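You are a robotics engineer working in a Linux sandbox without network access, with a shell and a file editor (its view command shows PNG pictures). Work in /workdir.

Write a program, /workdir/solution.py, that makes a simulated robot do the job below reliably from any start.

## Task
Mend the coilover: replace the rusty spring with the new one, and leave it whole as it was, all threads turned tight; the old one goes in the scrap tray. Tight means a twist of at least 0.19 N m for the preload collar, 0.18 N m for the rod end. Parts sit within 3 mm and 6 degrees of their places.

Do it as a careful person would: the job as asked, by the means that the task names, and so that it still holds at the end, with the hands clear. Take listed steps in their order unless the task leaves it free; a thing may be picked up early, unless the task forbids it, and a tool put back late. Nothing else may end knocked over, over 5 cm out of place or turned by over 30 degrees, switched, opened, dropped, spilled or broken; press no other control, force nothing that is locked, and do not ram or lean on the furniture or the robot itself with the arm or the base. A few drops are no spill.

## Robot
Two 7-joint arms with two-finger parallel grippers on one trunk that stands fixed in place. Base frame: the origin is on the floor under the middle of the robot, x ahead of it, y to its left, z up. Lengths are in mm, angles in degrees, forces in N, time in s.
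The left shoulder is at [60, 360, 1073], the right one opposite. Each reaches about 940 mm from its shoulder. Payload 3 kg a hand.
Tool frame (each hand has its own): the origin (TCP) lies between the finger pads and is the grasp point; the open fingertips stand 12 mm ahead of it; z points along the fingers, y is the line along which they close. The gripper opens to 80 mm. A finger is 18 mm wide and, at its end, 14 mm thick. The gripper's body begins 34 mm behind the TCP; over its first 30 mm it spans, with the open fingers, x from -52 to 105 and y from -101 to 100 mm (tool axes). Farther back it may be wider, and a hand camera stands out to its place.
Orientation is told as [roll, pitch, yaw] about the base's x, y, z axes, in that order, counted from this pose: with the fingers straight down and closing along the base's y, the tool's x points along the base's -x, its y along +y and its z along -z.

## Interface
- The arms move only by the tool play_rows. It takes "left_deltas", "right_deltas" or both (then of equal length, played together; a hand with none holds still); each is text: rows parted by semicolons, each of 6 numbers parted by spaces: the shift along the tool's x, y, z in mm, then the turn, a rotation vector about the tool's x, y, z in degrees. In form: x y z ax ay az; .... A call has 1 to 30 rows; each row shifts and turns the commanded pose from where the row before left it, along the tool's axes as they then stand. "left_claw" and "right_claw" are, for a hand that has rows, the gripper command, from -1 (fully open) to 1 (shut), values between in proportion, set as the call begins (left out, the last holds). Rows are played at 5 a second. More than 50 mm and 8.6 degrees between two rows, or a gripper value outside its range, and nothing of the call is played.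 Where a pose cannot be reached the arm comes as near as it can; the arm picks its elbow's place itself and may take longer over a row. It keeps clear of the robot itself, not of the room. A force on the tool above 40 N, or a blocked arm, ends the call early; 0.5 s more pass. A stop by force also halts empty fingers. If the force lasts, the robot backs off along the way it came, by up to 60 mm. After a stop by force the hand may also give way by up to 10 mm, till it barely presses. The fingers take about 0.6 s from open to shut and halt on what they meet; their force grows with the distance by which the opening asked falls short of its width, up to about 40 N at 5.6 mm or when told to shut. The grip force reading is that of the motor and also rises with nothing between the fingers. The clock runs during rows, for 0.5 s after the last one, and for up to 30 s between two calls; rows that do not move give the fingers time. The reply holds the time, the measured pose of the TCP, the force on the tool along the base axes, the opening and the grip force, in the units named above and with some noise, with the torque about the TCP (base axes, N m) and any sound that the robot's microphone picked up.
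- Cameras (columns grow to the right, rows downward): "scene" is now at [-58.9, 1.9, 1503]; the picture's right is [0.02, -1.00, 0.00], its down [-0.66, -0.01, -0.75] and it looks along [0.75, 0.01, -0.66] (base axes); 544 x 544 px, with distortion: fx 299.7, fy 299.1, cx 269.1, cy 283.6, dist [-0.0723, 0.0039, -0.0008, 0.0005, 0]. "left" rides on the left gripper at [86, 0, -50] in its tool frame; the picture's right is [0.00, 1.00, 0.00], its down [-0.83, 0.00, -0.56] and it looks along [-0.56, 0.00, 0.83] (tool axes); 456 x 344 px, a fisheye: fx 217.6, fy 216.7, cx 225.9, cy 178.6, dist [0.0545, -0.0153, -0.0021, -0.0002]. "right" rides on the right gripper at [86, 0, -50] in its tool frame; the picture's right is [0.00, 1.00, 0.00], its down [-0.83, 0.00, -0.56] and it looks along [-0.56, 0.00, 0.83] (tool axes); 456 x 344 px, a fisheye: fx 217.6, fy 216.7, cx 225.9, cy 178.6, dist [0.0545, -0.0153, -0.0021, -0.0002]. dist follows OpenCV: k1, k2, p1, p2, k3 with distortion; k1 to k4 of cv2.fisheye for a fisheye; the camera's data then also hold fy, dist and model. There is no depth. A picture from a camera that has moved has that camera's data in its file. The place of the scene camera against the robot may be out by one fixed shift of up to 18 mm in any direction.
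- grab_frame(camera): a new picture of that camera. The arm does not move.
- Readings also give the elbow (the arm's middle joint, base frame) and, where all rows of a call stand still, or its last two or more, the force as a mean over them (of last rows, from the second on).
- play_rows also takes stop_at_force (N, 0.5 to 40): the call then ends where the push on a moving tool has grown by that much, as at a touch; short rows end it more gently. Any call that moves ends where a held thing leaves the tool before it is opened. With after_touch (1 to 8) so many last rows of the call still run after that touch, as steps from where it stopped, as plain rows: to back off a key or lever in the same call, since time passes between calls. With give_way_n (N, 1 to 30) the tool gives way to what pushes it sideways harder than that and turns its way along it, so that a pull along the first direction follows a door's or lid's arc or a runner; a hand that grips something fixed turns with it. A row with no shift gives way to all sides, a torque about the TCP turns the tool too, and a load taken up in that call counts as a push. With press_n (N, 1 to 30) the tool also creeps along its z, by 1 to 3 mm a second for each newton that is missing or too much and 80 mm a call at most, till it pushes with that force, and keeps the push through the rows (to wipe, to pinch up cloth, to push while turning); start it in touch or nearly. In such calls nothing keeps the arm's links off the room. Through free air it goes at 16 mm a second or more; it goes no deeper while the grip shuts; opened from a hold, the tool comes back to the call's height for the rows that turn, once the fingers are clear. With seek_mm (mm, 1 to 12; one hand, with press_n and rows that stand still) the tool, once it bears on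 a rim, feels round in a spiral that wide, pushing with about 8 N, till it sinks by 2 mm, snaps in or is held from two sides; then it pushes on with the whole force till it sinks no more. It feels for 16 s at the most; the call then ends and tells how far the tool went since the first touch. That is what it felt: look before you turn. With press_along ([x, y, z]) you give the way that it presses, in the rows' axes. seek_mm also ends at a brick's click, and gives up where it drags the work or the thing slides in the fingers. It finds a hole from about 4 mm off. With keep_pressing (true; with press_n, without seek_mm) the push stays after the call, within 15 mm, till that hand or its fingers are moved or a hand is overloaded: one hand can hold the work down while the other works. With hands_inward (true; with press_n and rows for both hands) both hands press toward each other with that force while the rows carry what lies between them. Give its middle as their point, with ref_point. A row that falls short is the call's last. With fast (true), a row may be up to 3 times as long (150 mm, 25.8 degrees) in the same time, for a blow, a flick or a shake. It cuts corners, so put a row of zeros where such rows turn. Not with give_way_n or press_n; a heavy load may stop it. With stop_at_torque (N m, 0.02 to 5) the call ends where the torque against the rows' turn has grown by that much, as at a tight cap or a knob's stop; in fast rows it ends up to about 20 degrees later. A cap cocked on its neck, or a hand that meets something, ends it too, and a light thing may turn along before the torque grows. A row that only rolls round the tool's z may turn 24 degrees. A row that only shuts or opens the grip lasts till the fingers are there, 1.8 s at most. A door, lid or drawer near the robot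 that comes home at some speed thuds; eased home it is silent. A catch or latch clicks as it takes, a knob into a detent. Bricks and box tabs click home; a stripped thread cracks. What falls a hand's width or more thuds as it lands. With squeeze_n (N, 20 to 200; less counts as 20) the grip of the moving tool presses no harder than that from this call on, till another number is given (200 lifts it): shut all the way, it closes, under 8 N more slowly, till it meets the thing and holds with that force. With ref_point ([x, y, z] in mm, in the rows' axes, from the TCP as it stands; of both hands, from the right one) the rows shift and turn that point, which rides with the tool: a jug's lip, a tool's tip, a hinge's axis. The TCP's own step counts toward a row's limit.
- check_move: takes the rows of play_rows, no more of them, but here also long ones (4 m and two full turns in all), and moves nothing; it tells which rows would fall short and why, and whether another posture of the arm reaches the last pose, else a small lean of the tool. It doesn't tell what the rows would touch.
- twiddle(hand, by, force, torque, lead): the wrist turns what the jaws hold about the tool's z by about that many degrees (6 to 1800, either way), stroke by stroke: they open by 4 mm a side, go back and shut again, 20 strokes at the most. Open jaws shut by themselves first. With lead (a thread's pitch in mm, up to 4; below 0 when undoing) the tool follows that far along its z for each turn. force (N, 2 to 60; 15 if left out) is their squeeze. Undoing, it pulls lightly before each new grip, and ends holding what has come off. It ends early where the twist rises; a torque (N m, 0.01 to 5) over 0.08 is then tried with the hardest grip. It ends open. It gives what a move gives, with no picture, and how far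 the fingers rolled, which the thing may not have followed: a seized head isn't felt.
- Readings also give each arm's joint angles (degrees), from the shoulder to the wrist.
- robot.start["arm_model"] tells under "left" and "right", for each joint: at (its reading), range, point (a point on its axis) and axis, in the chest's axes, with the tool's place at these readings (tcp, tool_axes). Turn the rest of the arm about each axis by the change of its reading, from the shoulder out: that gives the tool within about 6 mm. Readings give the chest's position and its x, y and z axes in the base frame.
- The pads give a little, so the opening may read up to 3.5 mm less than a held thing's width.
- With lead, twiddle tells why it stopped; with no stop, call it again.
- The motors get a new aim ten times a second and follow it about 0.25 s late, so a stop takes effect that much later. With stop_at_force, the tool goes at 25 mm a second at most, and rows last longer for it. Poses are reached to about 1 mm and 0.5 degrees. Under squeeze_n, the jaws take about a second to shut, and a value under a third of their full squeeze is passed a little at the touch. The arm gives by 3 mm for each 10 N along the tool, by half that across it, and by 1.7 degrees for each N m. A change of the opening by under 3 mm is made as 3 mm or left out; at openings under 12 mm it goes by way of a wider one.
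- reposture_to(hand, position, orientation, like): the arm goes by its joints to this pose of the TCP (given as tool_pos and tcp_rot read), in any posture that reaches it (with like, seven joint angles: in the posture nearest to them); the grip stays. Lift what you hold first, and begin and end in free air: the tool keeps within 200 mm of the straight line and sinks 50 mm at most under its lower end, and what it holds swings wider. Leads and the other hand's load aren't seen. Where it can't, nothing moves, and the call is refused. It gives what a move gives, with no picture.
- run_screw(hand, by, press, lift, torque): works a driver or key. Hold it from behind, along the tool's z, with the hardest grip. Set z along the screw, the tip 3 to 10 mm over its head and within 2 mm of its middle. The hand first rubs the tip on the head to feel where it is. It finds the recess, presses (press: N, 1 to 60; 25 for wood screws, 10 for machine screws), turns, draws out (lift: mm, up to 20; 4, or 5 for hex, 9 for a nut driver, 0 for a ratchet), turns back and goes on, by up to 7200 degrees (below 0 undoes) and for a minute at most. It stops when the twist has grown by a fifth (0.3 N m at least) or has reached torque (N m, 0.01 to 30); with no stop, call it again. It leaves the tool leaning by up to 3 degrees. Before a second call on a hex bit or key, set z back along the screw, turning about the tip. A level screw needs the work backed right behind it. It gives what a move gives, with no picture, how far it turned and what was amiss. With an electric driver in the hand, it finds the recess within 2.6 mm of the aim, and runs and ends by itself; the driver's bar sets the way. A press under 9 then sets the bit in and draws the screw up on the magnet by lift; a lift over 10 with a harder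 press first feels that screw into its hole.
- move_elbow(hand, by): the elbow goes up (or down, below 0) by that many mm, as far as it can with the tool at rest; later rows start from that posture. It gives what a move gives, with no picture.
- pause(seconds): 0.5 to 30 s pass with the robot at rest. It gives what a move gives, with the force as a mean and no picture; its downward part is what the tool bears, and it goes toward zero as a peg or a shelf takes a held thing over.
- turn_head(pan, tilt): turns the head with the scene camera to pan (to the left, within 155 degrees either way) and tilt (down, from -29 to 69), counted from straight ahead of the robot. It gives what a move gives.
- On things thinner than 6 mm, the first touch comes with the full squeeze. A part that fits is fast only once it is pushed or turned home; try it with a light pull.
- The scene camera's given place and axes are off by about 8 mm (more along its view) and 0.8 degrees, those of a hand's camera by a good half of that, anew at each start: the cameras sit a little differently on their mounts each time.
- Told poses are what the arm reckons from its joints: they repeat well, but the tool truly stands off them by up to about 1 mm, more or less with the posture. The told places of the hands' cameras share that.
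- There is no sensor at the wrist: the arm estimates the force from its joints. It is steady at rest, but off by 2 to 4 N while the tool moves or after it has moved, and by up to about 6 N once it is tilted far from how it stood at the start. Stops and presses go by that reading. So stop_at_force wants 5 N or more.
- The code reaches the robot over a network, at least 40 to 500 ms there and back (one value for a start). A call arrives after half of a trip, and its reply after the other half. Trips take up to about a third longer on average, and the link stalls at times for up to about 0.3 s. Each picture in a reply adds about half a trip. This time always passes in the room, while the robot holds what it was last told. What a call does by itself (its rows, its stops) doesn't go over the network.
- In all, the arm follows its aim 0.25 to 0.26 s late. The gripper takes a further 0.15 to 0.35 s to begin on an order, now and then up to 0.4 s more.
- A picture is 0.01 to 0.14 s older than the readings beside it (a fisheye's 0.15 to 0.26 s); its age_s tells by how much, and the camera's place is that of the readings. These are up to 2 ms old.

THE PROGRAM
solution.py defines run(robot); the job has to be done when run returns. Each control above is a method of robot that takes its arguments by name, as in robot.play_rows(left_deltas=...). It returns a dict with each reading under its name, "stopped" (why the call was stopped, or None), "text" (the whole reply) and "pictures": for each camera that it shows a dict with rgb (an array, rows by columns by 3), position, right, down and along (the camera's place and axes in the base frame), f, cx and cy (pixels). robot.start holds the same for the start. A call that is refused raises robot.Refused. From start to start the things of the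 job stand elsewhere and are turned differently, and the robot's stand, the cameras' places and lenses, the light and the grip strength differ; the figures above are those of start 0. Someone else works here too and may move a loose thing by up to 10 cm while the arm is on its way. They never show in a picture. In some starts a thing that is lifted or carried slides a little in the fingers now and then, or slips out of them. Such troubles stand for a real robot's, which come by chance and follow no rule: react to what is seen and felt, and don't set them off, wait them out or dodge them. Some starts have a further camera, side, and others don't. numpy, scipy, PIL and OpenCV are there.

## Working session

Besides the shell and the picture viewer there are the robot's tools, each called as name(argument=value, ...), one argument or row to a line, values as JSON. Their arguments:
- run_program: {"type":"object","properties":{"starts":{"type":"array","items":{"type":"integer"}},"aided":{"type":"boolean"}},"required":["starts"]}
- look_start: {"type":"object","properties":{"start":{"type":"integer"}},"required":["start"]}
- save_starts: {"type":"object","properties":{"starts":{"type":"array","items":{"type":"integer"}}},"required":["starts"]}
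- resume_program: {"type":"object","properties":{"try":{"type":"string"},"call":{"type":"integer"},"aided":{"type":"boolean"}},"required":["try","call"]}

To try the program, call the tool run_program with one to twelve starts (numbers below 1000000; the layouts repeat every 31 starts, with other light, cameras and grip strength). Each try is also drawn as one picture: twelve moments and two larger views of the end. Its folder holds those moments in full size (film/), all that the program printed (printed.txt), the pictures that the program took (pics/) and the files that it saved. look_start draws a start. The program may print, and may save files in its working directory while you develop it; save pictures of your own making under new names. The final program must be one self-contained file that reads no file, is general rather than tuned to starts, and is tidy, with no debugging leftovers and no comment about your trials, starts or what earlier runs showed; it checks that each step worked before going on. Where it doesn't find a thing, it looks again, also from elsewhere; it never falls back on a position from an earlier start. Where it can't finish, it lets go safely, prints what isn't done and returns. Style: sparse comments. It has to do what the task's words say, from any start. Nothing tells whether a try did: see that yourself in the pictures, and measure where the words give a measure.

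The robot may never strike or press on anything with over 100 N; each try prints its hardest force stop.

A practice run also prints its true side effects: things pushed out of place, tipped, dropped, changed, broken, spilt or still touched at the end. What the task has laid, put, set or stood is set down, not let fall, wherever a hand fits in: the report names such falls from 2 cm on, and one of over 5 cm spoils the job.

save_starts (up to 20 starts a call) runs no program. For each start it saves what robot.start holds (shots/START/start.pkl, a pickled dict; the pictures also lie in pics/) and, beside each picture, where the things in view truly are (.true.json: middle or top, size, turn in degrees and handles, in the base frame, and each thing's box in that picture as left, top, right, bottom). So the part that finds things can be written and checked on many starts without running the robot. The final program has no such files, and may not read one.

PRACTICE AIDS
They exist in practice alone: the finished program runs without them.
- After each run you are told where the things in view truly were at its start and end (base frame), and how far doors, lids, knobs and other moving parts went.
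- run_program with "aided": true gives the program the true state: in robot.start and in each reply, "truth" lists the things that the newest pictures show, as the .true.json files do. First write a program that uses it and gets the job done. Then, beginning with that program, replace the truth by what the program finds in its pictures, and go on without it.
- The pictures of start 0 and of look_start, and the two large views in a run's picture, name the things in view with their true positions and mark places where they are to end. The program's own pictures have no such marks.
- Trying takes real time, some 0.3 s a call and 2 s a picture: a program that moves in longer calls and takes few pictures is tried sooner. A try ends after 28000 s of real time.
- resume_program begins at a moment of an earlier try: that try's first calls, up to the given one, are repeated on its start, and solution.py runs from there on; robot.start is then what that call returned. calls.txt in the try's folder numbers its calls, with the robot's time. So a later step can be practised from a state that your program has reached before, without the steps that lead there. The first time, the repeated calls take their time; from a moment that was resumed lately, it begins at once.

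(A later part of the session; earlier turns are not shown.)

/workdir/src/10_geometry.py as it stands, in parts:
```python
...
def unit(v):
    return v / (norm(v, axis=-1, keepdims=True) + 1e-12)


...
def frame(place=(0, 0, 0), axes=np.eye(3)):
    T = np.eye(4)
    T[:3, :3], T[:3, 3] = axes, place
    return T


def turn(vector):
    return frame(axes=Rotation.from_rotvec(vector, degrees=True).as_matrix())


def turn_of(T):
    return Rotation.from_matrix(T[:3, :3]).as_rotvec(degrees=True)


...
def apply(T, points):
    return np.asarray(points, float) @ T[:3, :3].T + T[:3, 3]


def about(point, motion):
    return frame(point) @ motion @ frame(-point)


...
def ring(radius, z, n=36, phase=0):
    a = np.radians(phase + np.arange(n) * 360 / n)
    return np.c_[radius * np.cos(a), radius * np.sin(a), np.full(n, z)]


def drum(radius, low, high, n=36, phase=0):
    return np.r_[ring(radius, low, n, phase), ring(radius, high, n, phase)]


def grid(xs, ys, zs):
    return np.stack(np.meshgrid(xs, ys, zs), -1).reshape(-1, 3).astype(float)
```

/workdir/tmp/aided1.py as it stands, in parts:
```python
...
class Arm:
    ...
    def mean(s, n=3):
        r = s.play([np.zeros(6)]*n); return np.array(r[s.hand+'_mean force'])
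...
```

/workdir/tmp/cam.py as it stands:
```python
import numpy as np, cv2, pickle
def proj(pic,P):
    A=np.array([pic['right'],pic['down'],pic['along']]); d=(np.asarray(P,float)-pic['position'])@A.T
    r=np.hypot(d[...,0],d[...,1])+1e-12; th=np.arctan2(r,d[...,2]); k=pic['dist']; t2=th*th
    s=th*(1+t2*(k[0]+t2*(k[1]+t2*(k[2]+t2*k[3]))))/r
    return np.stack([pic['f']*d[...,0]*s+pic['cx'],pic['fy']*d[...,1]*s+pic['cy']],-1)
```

View /workdir/tmp/m.png

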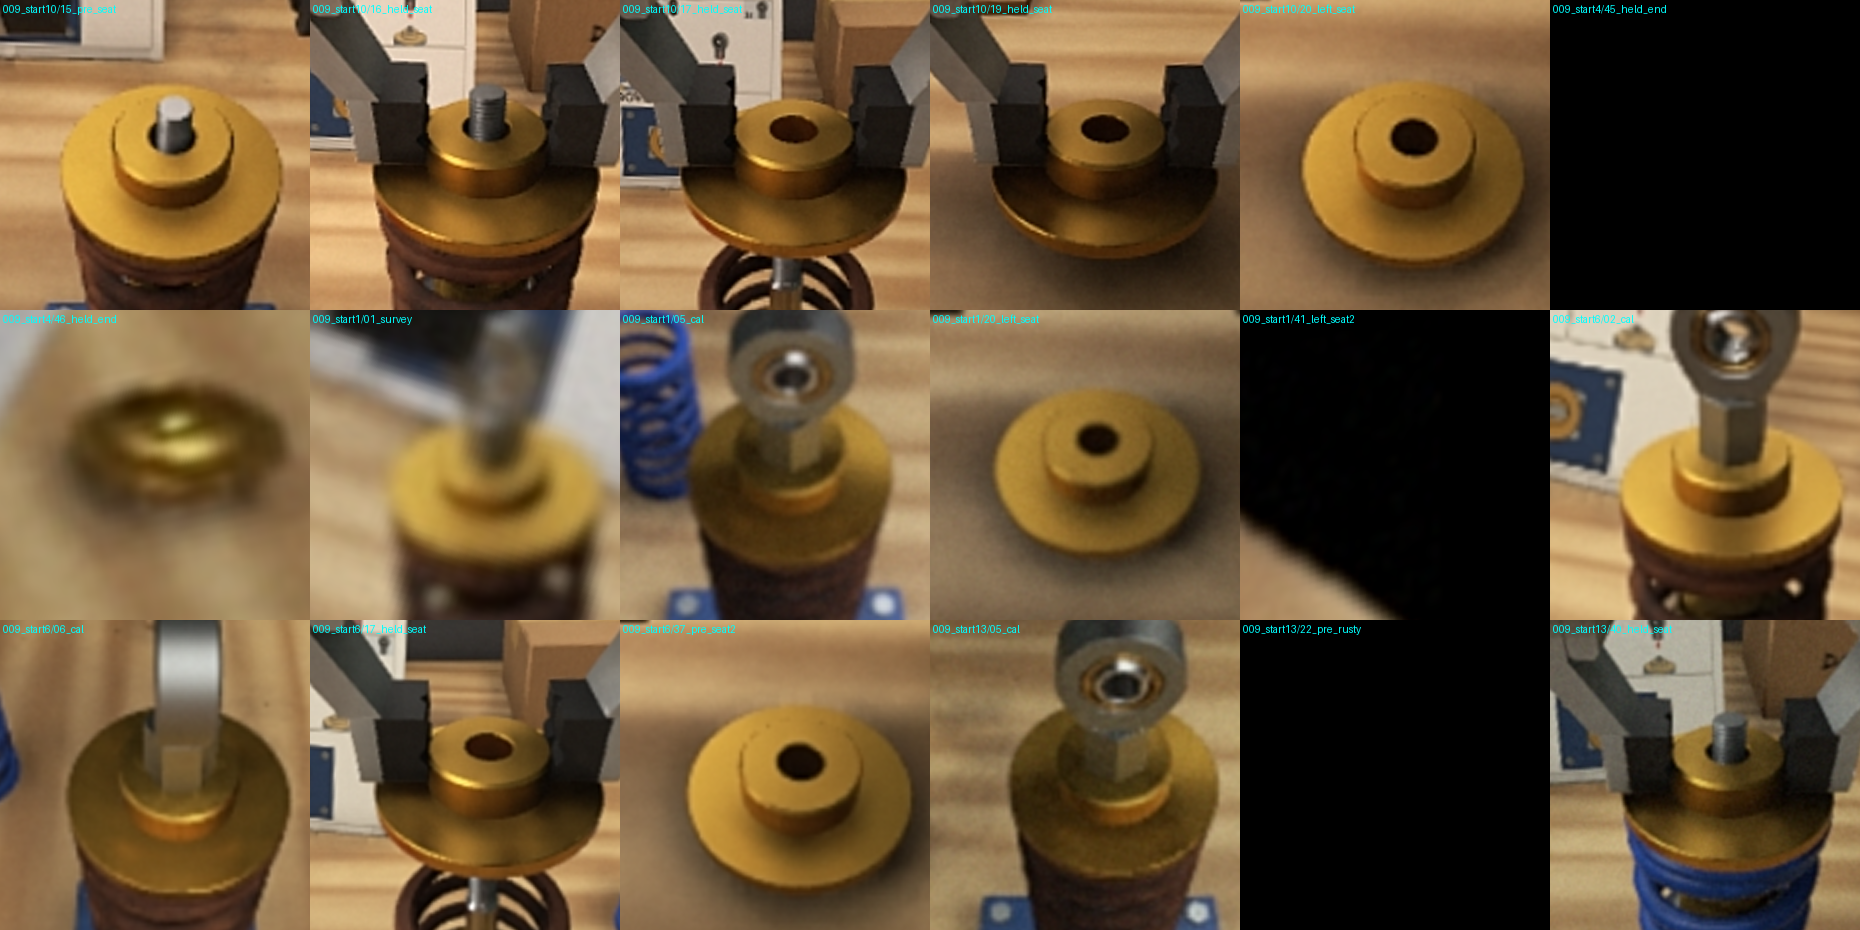

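```bash
cd /workdir && cat > tmp/colours.py <<'E'
import sys,glob; sys.path.insert(0,'tmp')
exec(open('src/10_geometry.py').read())
from cam import *
from PIL import Image
S={k:[] for k in ('wood','gold','rust','red','blue','steel')}
rng=np.random.default_rng(0)
def samp(d,P,k):
    uv=proj(d['pic'],P); ok=(np.hypot(uv[:,0]-228,uv[:,1]-172)<225)&(uv[:,1]<232)&(uv[:,1]>2)&(uv[:,0]>2)&(uv[:,0]<453)
    im=cv2.GaussianBlur(d['pic']['rgb'].astype(np.float32),(0,0),0.6)
    S[k].append(im[np.round(uv[ok,1]).astype(int),np.round(uv[ok,0]).astype(int)])
for f in sorted(glob.glob('runs/00[79]_start*/*.pkl')):
    d=pickle.load(open(f,'rb')); T={t['name']:t for t in d['truth']}; n=int(f.split('/')[-1][:2])
    if d['pic'].get('model')!='fisheye' or 'damper' not in T: continue
    c=np.array(T['damper']['centre'])*[1,1,0]; cam=d['pic']['position']; u=unit((cam-c)*[1,1,0])
    if n<=7 or n in (15,21):
        samp(d,np.c_[rng.uniform(520,600,60),rng.uniform(-400,200,60),np.full(60,740)],'wood')
        if n<20: samp(d,c+ring(20,931,24)[ring(1,0,24)@u>-0.3],'gold')
        if n>1: samp(d,c+27*u+np.arange(860,915,3)[:,None]*Z,'rust')
        samp(d,c+[14,215,760]+rng.uniform(-1,1,(25,3))*[48,72,14],'red')
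        if 1<n<8: samp(d,c+[0,0,978]+rng.uniform(-1,1,(10,3))*[1,6,2],'steel')
    if n in (12,14,19,20,37): samp(d,(d['p']*[1,1,0]+[0,0,740]+np.c_[rng.uniform(45,100,40),rng.uniform(-60,60,40),np.zeros(40)]@d['R'].T),'wood')
    if n in (2,3,29,30,31) and 'spring' in T:
        s=np.array(T['spring']['centre']); samp(d,s+ring(25,50,24),'blue')
ims=[]
for k,v in S.items():
    c=np.concatenate(v); L=np.log(c+10); a=L[:,0]-L[:,1]; b=L[:,1]-L[:,2]
    print(k,len(c),'rg',np.percentile(a,[2,10,50,90,98]).round(2),'gb',np.percentile(b,[2,10,50,90,98]).round(2),'G',np.percentile(c[:,1],[2,50,98]).round(),'R',np.percentile(c[:,0],[2,50,98]).round())
    im=np.full((600,600,3),235,np.uint8)
    for t in np.arange(-1,2,.25): 
        p=int((t+.8)*250); col=(120,120,120) if t==0 else (205,205,205); cv2.line(im,(p,0),(p,600),col); cv2.line(im,(0,600-p),(600,600-p),col)
    for x,y,col in zip(a,b,c): cv2.circle(im,(int((x+.8)*250),600-int((y+.8)*250)),1,[int(q) for q in col],-1)
    cv2.putText(im,k,(10,25),0,.8,(0,0,0)); ims.append(im)
Image.fromarray(np.vstack([np.hstack(ims[:3]),np.hstack(ims[3:])])).save('tmp/m.png')
E
python3 tmp/colours.py
```

```text
wood 3911 rg [0.1  0.14 0.2  0.26 0.3 ] gb [0.16 0.23 0.31 0.38 0.42] G [ 62. 108. 178.] R [ 76. 137. 206.]
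gold 1062 rg [0.09 0.16 0.25 0.36 0.43] gb [0.37 0.64 0.79 0.91 1.05] G [ 35. 104. 221.] R [ 52. 141. 248.]
rust 1368 rg [0.2  0.26 0.34 0.41 0.45] gb [0.06 0.1  0.17 0.25 0.44] G [14. 29. 57.] R [21. 45. 86.]
red 1516 rg [0.05 0.62 0.81 0.96 1.27] gb [-0.03 -0.02  0.03  0.09  0.48] G [ 11.  63. 112.] R [ 53. 153. 201.]
blue 744 rg [-0.49 -0.39 -0.18  0.19  0.35] gb [-0.7  -0.63 -0.44  0.23  0.38] G [ 21.  71. 161.] R [ 14.  59. 190.]
steel 259 rg [-0.06 -0.04  0.02  0.21  0.62] gb [-0.06 -0.04  0.04  0.25  0.34] G [ 36.  98. 194.] R [ 34. 110. 201.]
```

View /workdir/tmp/m.png

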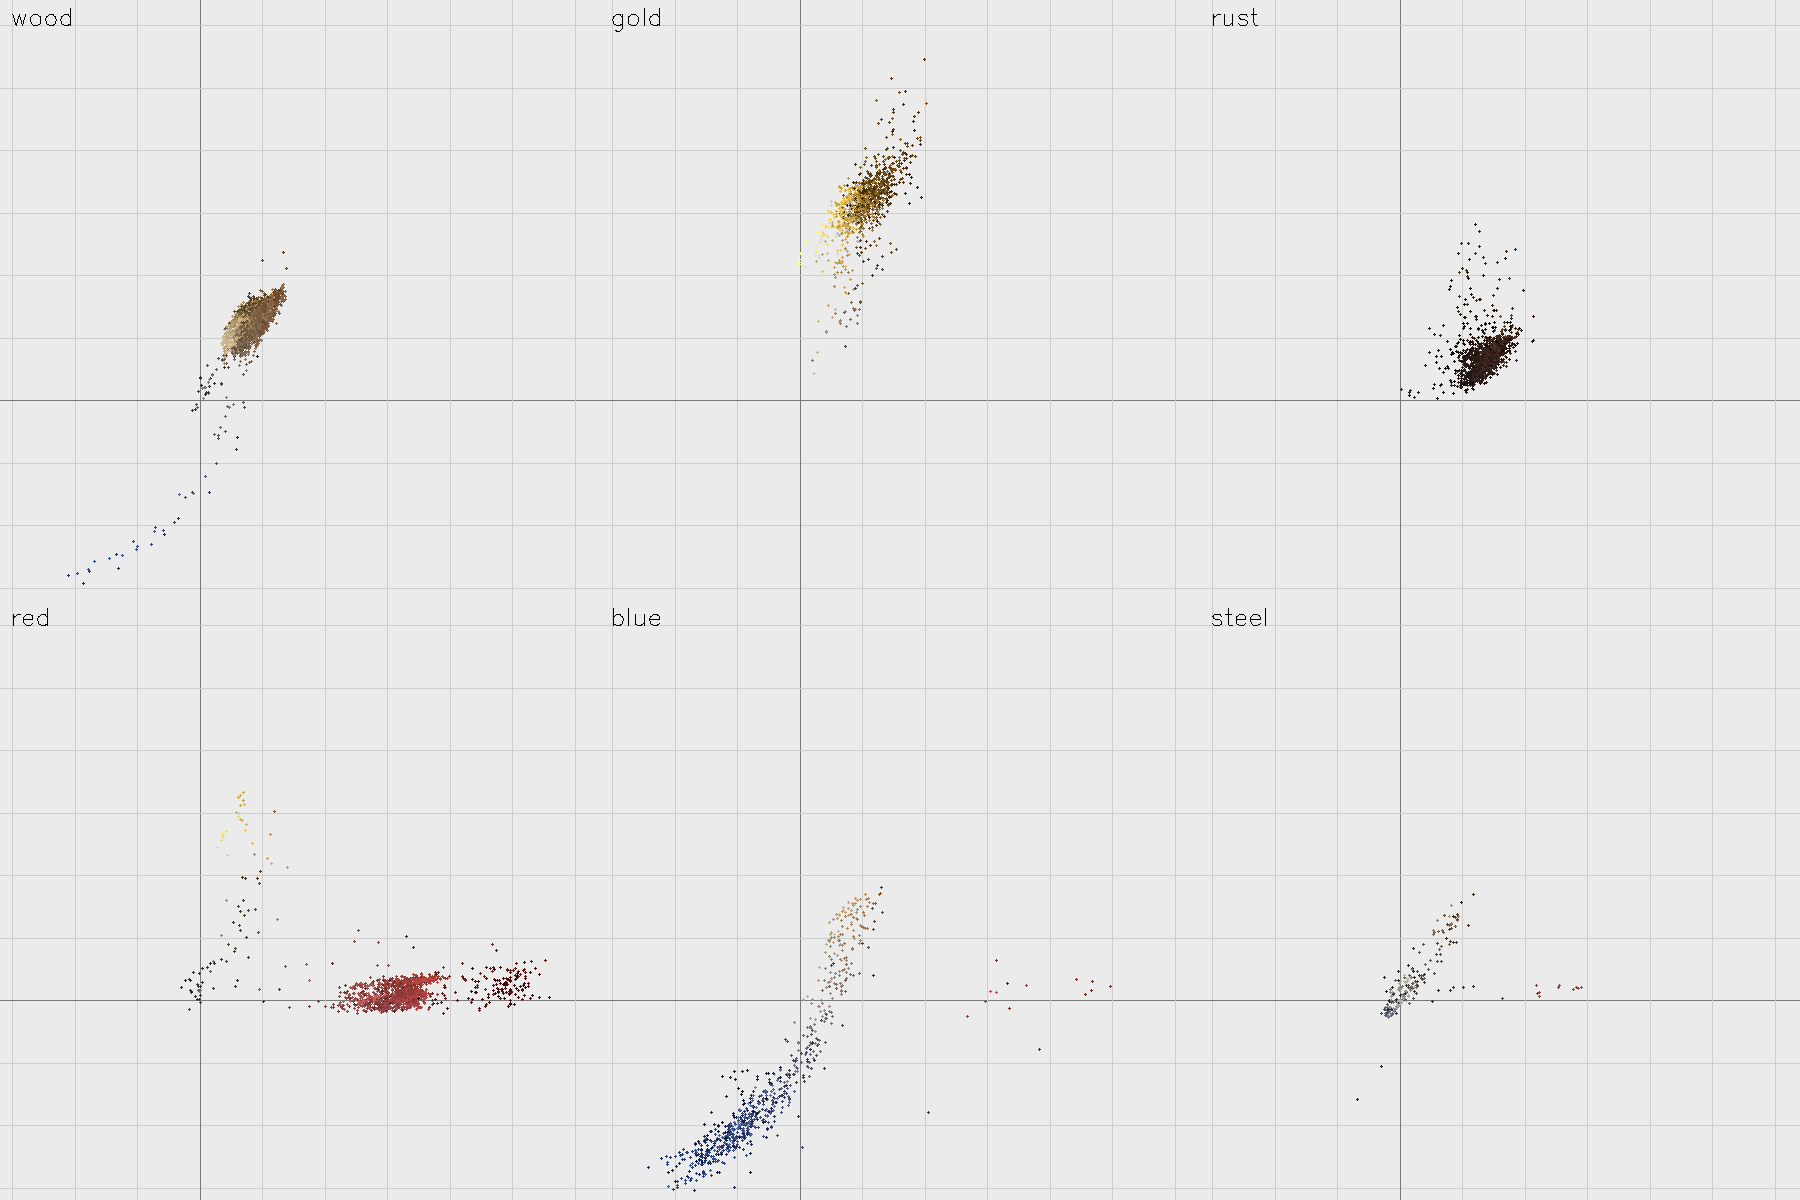

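```bash
cd /workdir
cat > src/20_models.py <<'E'
class Model:
    """Shells of convex pieces; the origin is the middle of the foot and z points up."""

    def __init__(self, colour, shells, rests=()):
        self.colour, self.shells = colour, shells
        self.points = np.concatenate([piece for shell in shells for piece in shell])
        self.height = self.points[:, 2].max()
        self.middle = self.height / 2 * Z
        self.rests = [self.resting(turn(a * X)) for a in (0, *rests)]

    def resting(self, T):
        shift = -apply(T, self.middle)
        shift[2] = -apply(T, self.points)[:, 2].min()
        return frame(shift) @ T


def wire(low, high, turns, radius=25.0, thick=3.0):
    t = np.linspace(0, 1, int(24 * turns) + 1)
    loop = apply(frame(radius * X) @ turn(90 * X), ring(thick, 0, 12))
    loops = [apply(turn(360 * turns * s * Z), loop) + (low + s * (high - low)) * Z for s in t]
    return [np.r_[a, b] for a, b in zip(loops, loops[1:])]


COIL = [wire(3, 3, 1) + wire(3, 105, 6) + wire(105, 105, 1)]
EYE = np.r_[apply(frame(30 * Z) @ turn(90 * X), drum(13, -6, 6)), grid([-6, 6], [-6, 6], [16])]
MODELS = {
    'new spring': Model('blue', COIL, [90]),
    'old spring': Model('rust', COIL, [90]),
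    'seat': Model('gold', [[drum(20, 0, 7)], [drum(26.5, 7, 11)], [drum(14, 11, 19)], [ring(5.5, 19)]], [180]),
    'rod end': Model('steel', [[drum(8, 0, 16, 6, 30)], [EYE]], [96]),
    'tray': Model('red', [[np.r_[grid([-58, 58], [-83, 83], [0, 40])]]]),
    'plate': Model('blue', [[grid([-55, 55], [-70, 70], [0, 8])]]),
}


E
cat > src/30_vision.py <<'E'
def ramp(x, low, high):
    return np.clip((x - low) / (high - low), 0, 1)


def sample(image, uv):
    uv = uv.astype(np.float32)
    flat = uv.reshape(-1, uv.shape[-2], 2)
    parts = [cv2.remap(image, flat[i:i + 30000], None, cv2.INTER_LINEAR) for i in range(0, len(flat), 30000)]
    return np.concatenate(parts).reshape(uv.shape[:-1] + image.shape[2:])


def outline(model, T, eye, count=150, size=480):
    """Points on the model's visible outlines as seen from eye, and their outward directions."""
    ahead = unit(apply(T, model.middle) - eye)
    side = unit(np.cross(ahead, [0.6, 0.8, 0.01]))
    camera = frame(eye, np.c_[side, np.cross(ahead, side), ahead])
    shells = [apply(inv(camera) @ T, np.array(shell)) for shell in model.shells]
    scale = (size / 2 - 8) / max(np.abs(s[..., :2] / s[..., 2:]).max() for s in shells)
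    nearer = np.zeros((size, size), np.uint8)
    points, outward = [], []
    for shell in sorted(shells, key=lambda s: norm(s.mean((0, 1)))):
        flat = shell[..., :2] / shell[..., 2:] * scale + size / 2
        mask = np.zeros_like(nearer)
        for piece in np.rint(flat * 16).astype(np.int32):
            cv2.fillConvexPoly(mask, cv2.convexHull(piece), 255, shift=4)
        u, v = np.concatenate(cv2.findContours(mask, cv2.RETR_LIST, cv2.CHAIN_APPROX_NONE)[0])[:, 0].T
        u, v = np.array([u, v])[:, nearer[v, u] == 0]
        soft = cv2.GaussianBlur(mask.astype(np.float32), (0, 0), 2.5)
        outward.append(unit(np.c_[soft[v, u - 1] - soft[v, u + 1], soft[v - 1, u] - soft[v + 1, u], 0 * u]))
        depth = shell.reshape(-1, 3)[cKDTree(flat.reshape(-1, 2)).query(np.c_[u, v])[1], 2:]
        points.append(np.c_[(u - size / 2) / scale, (v - size / 2) / scale, 0 * u + 1] * depth)
        nearer |= mask
    points, outward = np.concatenate(points), np.concatenate(outward)
    pick = np.linspace(0, len(points) - 1, count).astype(int)
    return apply(camera, points[pick]), outward[pick] @ camera[:3, :3].T


class View:
    """A picture of the hand's fisheye camera."""

    def __init__(self, picture, tool, gap, mount):
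        self.picture, self.tool, self.gap = picture, tool, gap
        axes = np.c_[picture['right'], picture['down'], picture['along']]
        self.camera = frame(picture['position'], Rotation.from_matrix(axes).as_matrix()) @ mount

    def project(self, points, nudge=np.eye(4)):
        d, p = apply(inv(self.camera @ nudge), points), self.picture
        r = np.hypot(d[..., :1], d[..., 1:2]) + 1e-9
        angle = np.minimum(np.arctan2(r, d[..., 2:]), 1.5)
        angle = angle * np.polyval([*p['dist'][::-1], 1], angle ** 2)
        return d[..., :2] * angle / r * [p['f'], p['fy']] + [p['cx'], p['cy']]

    def cover(self, pieces, grow=0):
        mask = np.zeros(self.picture['rgb'].shape[:2], np.float32)
        for piece in pieces:
            cv2.fillConvexPoly(mask, cv2.convexHull(np.rint(self.project(piece)).astype(np.int32)), 1)
        return cv2.dilate(mask, np.ones((2 * grow + 1,) * 2, np.uint8))

    @cached_property
    def clear(self):
        """1 where neither the lens's rim nor the hand is in the way."""
        half = self.gap / 2
        finger = [grid([-9, 9], [half, half + 14], [-5, 12.5]),
                  np.r_[grid([-9, 9], [half + 8, half + 14], [-5]), grid([-10, 10], [half + 18, half + 26], [-24])],
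                  grid([-11, 11], [half + 11, half + 26], [-23, -34])]
        pieces = [piece * [1, side, 1] for piece in finger for side in (1, -1)]
        pieces += [grid([-14, 14], [y, y + 20], [-33, -70]) for y in range(-160, 160, 20)]
        mask = 1 - self.cover([apply(self.tool, piece) for piece in pieces], 2)
        v, u = np.indices(mask.shape)
        return mask * (np.hypot(u - self.picture['cx'], v - self.picture['cy']) < 1.13 * self.picture['f'])

    @cached_property
    def tones(self):
        rgb = cv2.GaussianBlur(np.asarray(self.picture['rgb'], np.float32), (0, 0), 0.6)
        r, g, b = np.moveaxis(np.log(rgb + 10), 2, 0)
        return np.dstack([(r + g + b) / 3, r - g, g - b])

    @cached_property
    def colours(self):
        light, a, b = np.moveaxis(self.tones, 2, 0)
        return {'blue': ramp(a + b, 0, -0.45),
                'gold': ramp(b - 0.6 * a, 0.28, 0.52),
                'red': ramp(a - b, 0.3, 0.55),
                'rust': ramp(a - b, -0.04, 0.1) * ramp(a - b, 0.55, 0.35) * ramp(a, 0.1, 0.2),
                'steel': ramp(np.hypot(a, b), 0.28, 0.14)}

    def edges(self, colour, uv, normal, reach):
        """How well each place along each normal serves as the rim of a thing of this colour."""
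        steps = np.arange(-4 * reach - 6, 4 * reach + 7) / 4
        line = uv[:, None] + steps[:, None] * normal[:, None]
        across = normal[:, None, ::-1] * [1, -1]
        layers = np.dstack([self.tones * np.float32([1, 1.5, 1.5]), self.colours[colour]])
        seen = sum(sample(layers, line + s * across) for s in (-1, 0, 1)) / 3
        jump = norm(seen[:, 8:-2, :3] - seen[:, 2:-8, :3], axis=2)
        peak = (jump[:, 1:-1] >= jump[:, 2:]) & (jump[:, 1:-1] > jump[:, :-2])
        strength = jump[:, 1:-1] ** 2 / (jump[:, 1:-1] ** 2 + 0.12 ** 2)
        plain = {'steel': 0.7, 'gold': 0.4}.get(colour, 0.1)
        tint = plain + (1 - plain) * ramp(seen[:, :-12, 3] - seen[:, 12:, 3], 0, 0.6)
        return peak * strength * tint * sample(self.clear, line[:, 6:-6])


def motion(step):
    return frame(step[:3]) @ turn(step[3:])


def fit(model, T, views, spread, reaches=(8, 4, 3), mount_spread=np.zeros(6)):
    """Pull the model's outline onto the edges in the views. spread holds the doubt in the pose
    (shift, then turn, in base axes), mount_spread that in the camera's mount.
    Returns the pose and the share of the outline that found an edge."""
    doubt = np.r_[spread, mount_spread]
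    free = np.flatnonzero(doubt)
    moved = np.zeros(len(free))
    for reach in reaches:
        middle = apply(T, model.middle)
        slopes, edges = [], []
        for view in views:
            points, outward = outline(model, T, at(view.camera), 100 + len(model.shells[0]))
            uv = view.project(points)
            shown = sample(view.clear, uv) > 0.99
            if shown.mean() < 0.25:
                continue
            points, outward, uv = points[shown], outward[shown], uv[shown]
            normal = unit(view.project(points + 0.1 * outward) - uv)
            shifts = [view.project(apply(about(middle, motion(s[:6])), points), motion(s[6:])) - uv
                      for s in np.diag(doubt / 100)[free]]
            slopes.append(100 * (shifts * normal).sum(2).T)
            edges.append(view.edges(model.colour, uv, normal, reach))
        if not edges:
            return T, 0.0
        slopes, edges = np.concatenate(slopes), np.concatenate(edges)
        offsets = np.arange(-4 * reach, 4 * reach + 1) / 4
        step = np.zeros(len(free))
        if reach > 4:
            soft = np.pad(gaussian_filter1d(edges, 4, axis=1, mode='constant'), ((0, 0), (1, 1)))
            trials = np.random.default_rng(0).normal(size=(1500, len(free))) * np.linspace(0, 1.2, 1500)[:, None]
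            for width in (1, 0.3):
                tried = step + width * trials
                index = np.clip(np.rint(4 * (tried @ slopes.T + reach)).astype(int) + 1, 0, soft.shape[1] - 1)
                step = tried[soft[np.arange(len(soft)), index].sum(1).argmax()]
        for blur in np.geomspace(1.5, 0.6, 12):
            pull = edges * np.exp(-0.5 * ((offsets - (slopes @ step)[:, None]) / blur) ** 2)
            total = pull.sum(1)
            weight = total / (total + 0.2)
            wanted = pull @ offsets / (total + 1e-9)
            step = np.linalg.solve((slopes.T * weight) @ slopes + 3 * np.eye(len(free)),
                                   (slopes.T * weight) @ wanted - 3 * moved)
        moved += step
        change = np.zeros(12)
        change[free] = step * doubt[free]
        T = about(middle, motion(change[:6])) @ T
        for view in views:
            view.camera = view.camera @ motion(change[6:])
    return T, float(pull.max(1).mean())


E
cat > tmp/lib.py <<'E'
import glob,pickle,sys,os,time
for _f in sorted(glob.glob('/workdir/src/*.py')): exec(compile(open(_f).read(),_f,'exec'))
from PIL import Image,ImageDraw
np.set_printoptions(precision=2,suppress=True,linewidth=200)
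NAMES={'new spring':'spring','old spring':'rusty spring','seat':'top spring seat','rod end':'rod end','tray':'scrap tray','guide':'spring guide','damper':'damper'}
def load(f,mount=np.eye(4)):
    f=sorted(glob.glob(f))[0]; d=pickle.load(open(f,'rb'))
    v=View(d['pic'],frame(d['p'],d['R']),d['gap'],d.get('mount',mount)); v.truth={t['name']:t for t in d['truth'] or []}; v.name=f[5:-4]; v.d=d
    return v
def true(v,name):
    t=v.truth.get(NAMES[name])
    return t and (np.array(t['centre']),t['yaw'],t['tilt'])
def overlay(v,model,T,size=310,text='',count=None):
    P,_=outline(model,T,at(v.camera),count or 100+len(model.shells[0])); uv=v.project(P)
    c=(uv.max(0)+uv.min(0))/2; h=max((uv.max(0)-uv.min(0)).max()/2*1.15,12)+4; s=size/2/h
    M=np.array([[-s,0,size/2+s*c[0]],[0,-s,size/2+s*c[1]]])
    im=cv2.warpAffine(np.asarray(v.picture['rgb']),M,(size,size),flags=cv2.INTER_CUBIC)
    ok=sample(v.clear,uv)>.99
    for q,o in zip(uv@M[:,:2].T+M[:,2],ok): cv2.circle(im,(int(round(q[0])),int(round(q[1]))),1,(0,255,0) if o else (255,0,255),-1)
    i=Image.fromarray(im); ImageDraw.Draw(i).text((3,3),v.name+'\n'+text,fill=(0,255,255)); return i
def sheet(ims,cols=6,out='/workdir/tmp/m.png'):
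    w,h=ims[0].size; W=Image.new('RGB',(w*cols,h*((len(ims)+cols-1)//cols)))
    for k,i in enumerate(ims): W.paste(i,((k%cols)*w,(k//cols)*h))
    W.save(out)
E
cat > tmp/t_cal.py <<'E'
exec(open('tmp/lib.py').read())
ims=[]; M={}
for r in sorted(glob.glob('runs/00[79]_start*')):
    vs=[load(r+'/0%d_*.pkl'%k) for k in range(1,7)]
    c=true(vs[2],'seat')[0]; T=frame([c[0]+2,c[1]-2,922]); c0=vs[0].camera.copy(); t=time.time()
    m=MODELS['seat']
    T,q=fit(m,T,vs,[3,3,3,0,0,0],(16,8,4,3),[3,3,3,.3,.3,.3])
    T,q=fit(m,T,vs,[3,3,3,0,0,0],(3,3),[3,3,3,.3,.3,.3])
    mount=inv(c0)@vs[0].camera; M[r]=mount
    per=[at(fit(m,T,[v],[2,2,0,0,0,0],(3,))[0])[:2]-at(T)[:2] for v in vs]
    print(r,'err',at(T)-[c[0],c[1],920],'q %.2f'%q,'mount',at(mount),turn_of(mount),'per-view max',np.abs(per).max(1),'%.1fs'%(time.time()-t))
    if len(ims)<18 and r[-2:] in('t1','10','13'): ims+=[overlay(v,m,T) for v in vs]
sheet(ims); pickle.dump(M,open('tmp/mounts.pkl','wb'))
E
python3 tmp/t_cal.py
```

```text
runs/007_start0 err [-0.61  0.2  -0.16] q 0.40 mount [ 0.82  2.36 -5.58] [-0.17  0.3   0.07] per-view max [0.35 0.09 0.1  0.63 0.37 0.2 ] 0.7s
runs/007_start15 err [-0.04  0.74 -2.23] q 0.45 mount [ 4.27 -4.87 -4.67] [ 0.11  0.09 -0.01] per-view max [0.28 0.19 0.08 0.25 0.3  0.17] 0.6s
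runs/009_start1 err [ 0.84  0.35 -0.96] q 0.36 mount [  2.88   0.53 -10.46] [-0.09  0.31 -0.17] per-view max [0.16 0.17 0.13 0.68 0.3  0.13] 0.6s
runs/009_start10 err [-0.91  0.05 -2.04] q 0.44 mount [4.68 2.93 2.05] [ 0.71 -0.17 -0.52] per-view max [0.6  0.19 0.16 0.24 0.14 0.08] 0.6s
runs/009_start11 err [-0.48 -1.2  -1.85] q 0.38 mount [-0.77  3.05 -2.03] [ 0.09 -0.11 -0.18] per-view max [0.21 0.09 0.28 0.26 0.32 0.37] 0.6s
runs/009_start13 err [ 0.19  0.92 -3.05] q 0.42 mount [ 7.56  0.61 -4.19] [ 0.25 -0.43  0.03] per-view max [0.32 0.05 0.09 0.51 0.29 0.06] 0.5s
runs/009_start2 err [-0.95  0.53 -1.6 ] q 0.41 mount [ 1.44 -0.67 -4.55] [ 0.1  -0.09 -0.11] per-view max [0.02 0.03 0.21 0.25 0.12 0.1 ] 0.5s
runs/009_start4 err [ 0.12  0.15 -2.62] q 0.41 mount [ 4.7  -4.62 -2.21] [ 0.3   0.09 -0.11] per-view max [0.52 0.25 0.12 0.24 0.31 0.17] 0.5s
runs/009_start6 err [ 0.67  0.07 -1.48] q 0.41 mount [5.95 3.3  3.6 ] [-0.31  0.09  0.07] per-view max [0.48 0.2  0.22 0.31 0.29 0.04] 0.5s
```

View /workdir/tmp/m.png

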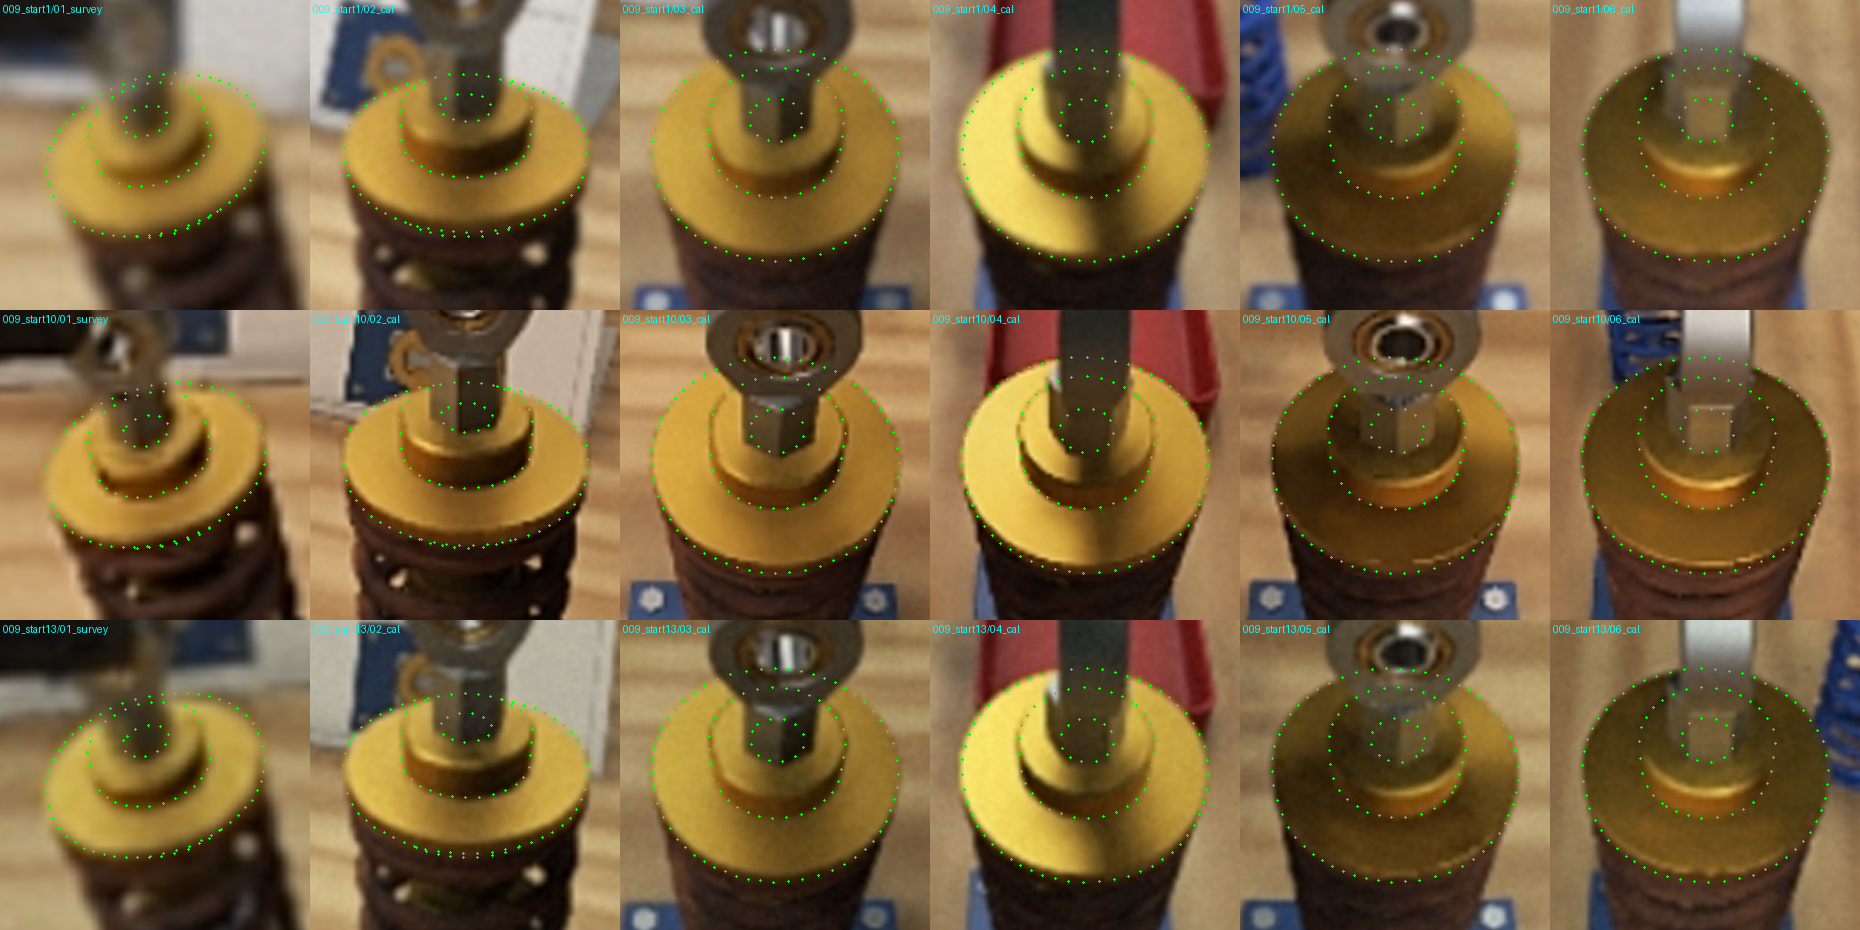

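```bash
cd /workdir && cat > tmp/t_sift.py <<'E'
exec(open('tmp/lib.py').read())
from scipy.optimize import least_squares
import itertools
M0=pickle.load(open('tmp/mounts.pkl','rb'))
sift=cv2.SIFT_create(contrastThreshold=0.02,enable_precise_upscale=True)
def rays(p,uv,k):
    m=(uv-[p['cx']+k[1],p['cy']+k[2]])/[p['f']*(1+k[0]/100),p['fy']*(1+(k[0]+k[4])/100)]; r=norm(m,axis=1,keepdims=True)
    a=np.linspace(0,1.4,400); d=np.array(p['dist'])+[k[3]/100,0,0,0]; th=np.interp(r,a*np.polyval([*d[::-1],1],a*a),a)
    return np.c_[m/r*np.sin(th),np.cos(th)]
def solve(vs,nk):
    F=[sift.detectAndCompute(cv2.cvtColor(v.picture['rgb'],cv2.COLOR_RGB2GRAY),cv2.erode(v.clear.astype(np.uint8),np.ones((9,9)))) for v in vs]
    I,J,A,B=[],[],[],[]
    for i,j in itertools.combinations(range(len(vs)),2):
        if norm(at(vs[i].camera)-at(vs[j].camera))<30: continue
        for m,n in cv2.BFMatcher().knnMatch(F[i][1],F[j][1],k=2):
            if m.distance<.7*n.distance and F[i][0][m.queryIdx].size<8: I.append(i);J.append(j);A.append(F[i][0][m.queryIdx].pt);B.append(F[j][0][m.trainIdx].pt)
    I,J,A,B=map(np.array,(I,J,A,B)); C=np.array([v.camera for v in vs]); p=vs[0].picture
    def res(x):
        k=np.r_[x[6:],np.zeros(5-nk)]; c=C@motion(x[:6])
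        a=np.einsum('nij,nj->ni',c[I,:3,:3],rays(p,A,k)); b=np.einsum('nij,nj->ni',c[J,:3,:3],rays(p,B,k)); t=unit(c[I,:3,3]-c[J,:3,3])
        return 217*(np.cross(t,a)*b).sum(1)/np.sqrt((np.cross(t,a)**2).sum(1)+(np.cross(t,b)**2).sum(1))
    x=np.zeros(6+nk)
    for s in (3,1,.4): x=least_squares(res,x,loss='cauchy',f_scale=s).x
    e=res(x); return x,(abs(e)<1).sum(),len(e),np.median(abs(e))
out={}
for r in sorted(glob.glob('runs/00[79]_start*')):
    vs=[load(f) for f in sorted(glob.glob(r+'/*.pkl')) if 'held' not in f and 'scene' not in f and 'peg' not in f]
    print(r,'seat',at(M0[r]),turn_of(M0[r]))
    print('   first6',*solve(vs[:6],0)); x=solve(vs,0); print('   all   ',*x); out[r]=motion(x[0]); print('   lens  ',*solve(vs,5))
pickle.dump(out,open('tmp/mounts_sift.pkl','wb'))
E
time python3 tmp/t_sift.py
```

```text
runs/007_start0 seat [ 0.82  2.36 -5.58] [-0.17  0.3   0.07]
   first6 [ 1.1   2.29 -4.01 -0.02  0.27  0.06] 719 1046 0.2645191169322886
   all    [ 1.1   2.28 -3.81 -0.05  0.29  0.01] 9394 13385 0.2855897995802268
   lens   [ 0.64  1.05 -3.74  0.23 -0.04  0.03  0.03 -1.48 -1.58 -0.01  0.09] 9400 13385 0.2780301879650313
runs/007_start15 seat [ 4.27 -4.87 -4.67] [ 0.11  0.09 -0.01]
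   first6 [ 4.66 -3.04 -3.82  0.08  0.01  0.15] 452 770 0.4816685485401024
   all    [ 4.34 -4.51 -3.33  0.05  0.02  0.17] 4880 7795 0.4180398368740354
   lens   [ 3.82 -4.5  -3.66  0.08 -0.33  0.19 -0.08 -1.58 -0.07  0.21  0.04] 4878 7795 0.41112298459579105
runs/009_start1 seat [  2.88   0.53 -10.46] [-0.09  0.31 -0.17]
   first6 [ 2.03 -0.46 -7.92 -0.29  0.66 -0.22] 432 669 0.3383245138705968
   all    [ 2.08 -0.39 -7.64 -0.28  0.61 -0.16] 6063 8861 0.2946654969084626
   lens   [ 1.76 -1.21 -8.41 -0.2   0.46 -0.16  0.24 -0.73 -0.69 -0.07  0.05] 6068 8861 0.29033451297106433
runs/009_start10 seat [4.68 2.93 2.05] [ 0.71 -0.17 -0.52]
   first6 [ 4.79  2.92  2.99  0.49 -0.16 -0.47] 406 662 0.39254317737260247
   all    [ 4.93  2.63  2.87  0.48 -0.19 -0.44] 5492 8067 0.3005081424415053
   lens   [ 4.58  1.72  2.18  0.56 -0.34 -0.45  0.19 -0.76 -0.77 -0.07  0.1 ] 5496 8067 0.2920030574266911
runs/009_start11 seat [-0.77  3.05 -2.03] [ 0.09 -0.11 -0.18]
   first6 [-1.1   3.35 -0.49 -0.26  0.07 -0.26] 524 806 0.33716498578554066
   all    [-0.99  2.88 -0.72 -0.29  0.01 -0.17] 8589 11664 0.26720056677407444
   lens   [-2.    1.5  -2.77 -0.14 -0.42 -0.18  0.35 -2.14 -1.31  0.02  0.24] 8606 11664 0.2514217843079417
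runs/009_start13 seat [ 7.56  0.61 -4.19] [ 0.25 -0.43  0.03]
   first6 [ 7.69  0.61 -2.68  0.17 -0.42  0.43] 479 817 0.5202077649402774
   all    [ 7.68  1.75 -3.54  0.13 -0.38  0.35] 6820 10732 0.4102892307965329
   lens   [ 7.   -0.37 -5.97  0.34 -0.62  0.33  0.57 -1.31 -1.91 -0.11  0.28] 6836 10732 0.39626792350189244
runs/009_start2 seat [ 1.44 -0.67 -4.55] [ 0.1  -0.09 -0.11]
   first6 [ 0.95 -0.53 -2.23 -0.18  0.21 -0.02] 534 794 0.2860947656575863
   all    [ 0.8  -0.86 -2.46 -0.19  0.22 -0.01] 8724 11585 0.23735291806488198
   lens   [ 0.6  -2.53 -4.47  0.01  0.2  -0.03  0.49 -0.19 -1.39 -0.03  0.05] 8718 11585 0.23021208621802366
runs/009_start4 seat [ 4.7  -4.62 -2.21] [ 0.3   0.09 -0.11]
   first6 [ 5.04 -4.91 -0.34  0.22  0.04  0.01] 608 981 0.39845885461464436
   all    [ 4.7  -4.75 -0.26  0.16  0.11 -0.06] 6468 11111 0.5231057180736102
   lens   [ 3.93 -4.76 -2.13  0.22 -0.24 -0.06  0.53 -1.79 -0.22 -0.01 -0.13] 6473 11111 0.5204673381313989
runs/009_start6 seat [5.95 3.3  3.6 ] [-0.31  0.09  0.07]
   first6 [ 6.12  2.87  5.1  -0.55  0.04 -0.14] 491 707 0.2846963226206374
   all    [ 6.33  2.63  5.45 -0.55  0.01 -0.11] 6139 8830 0.2655472452008598
   lens   [ 5.69  2.23  4.3  -0.52 -0.28 -0.09  0.26 -1.37 -0.29 -0.01  0.01] 6131 8830 0.2652993301184834
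real	1m8.225s
user	1m53.750s
sys	0m3.726s
```

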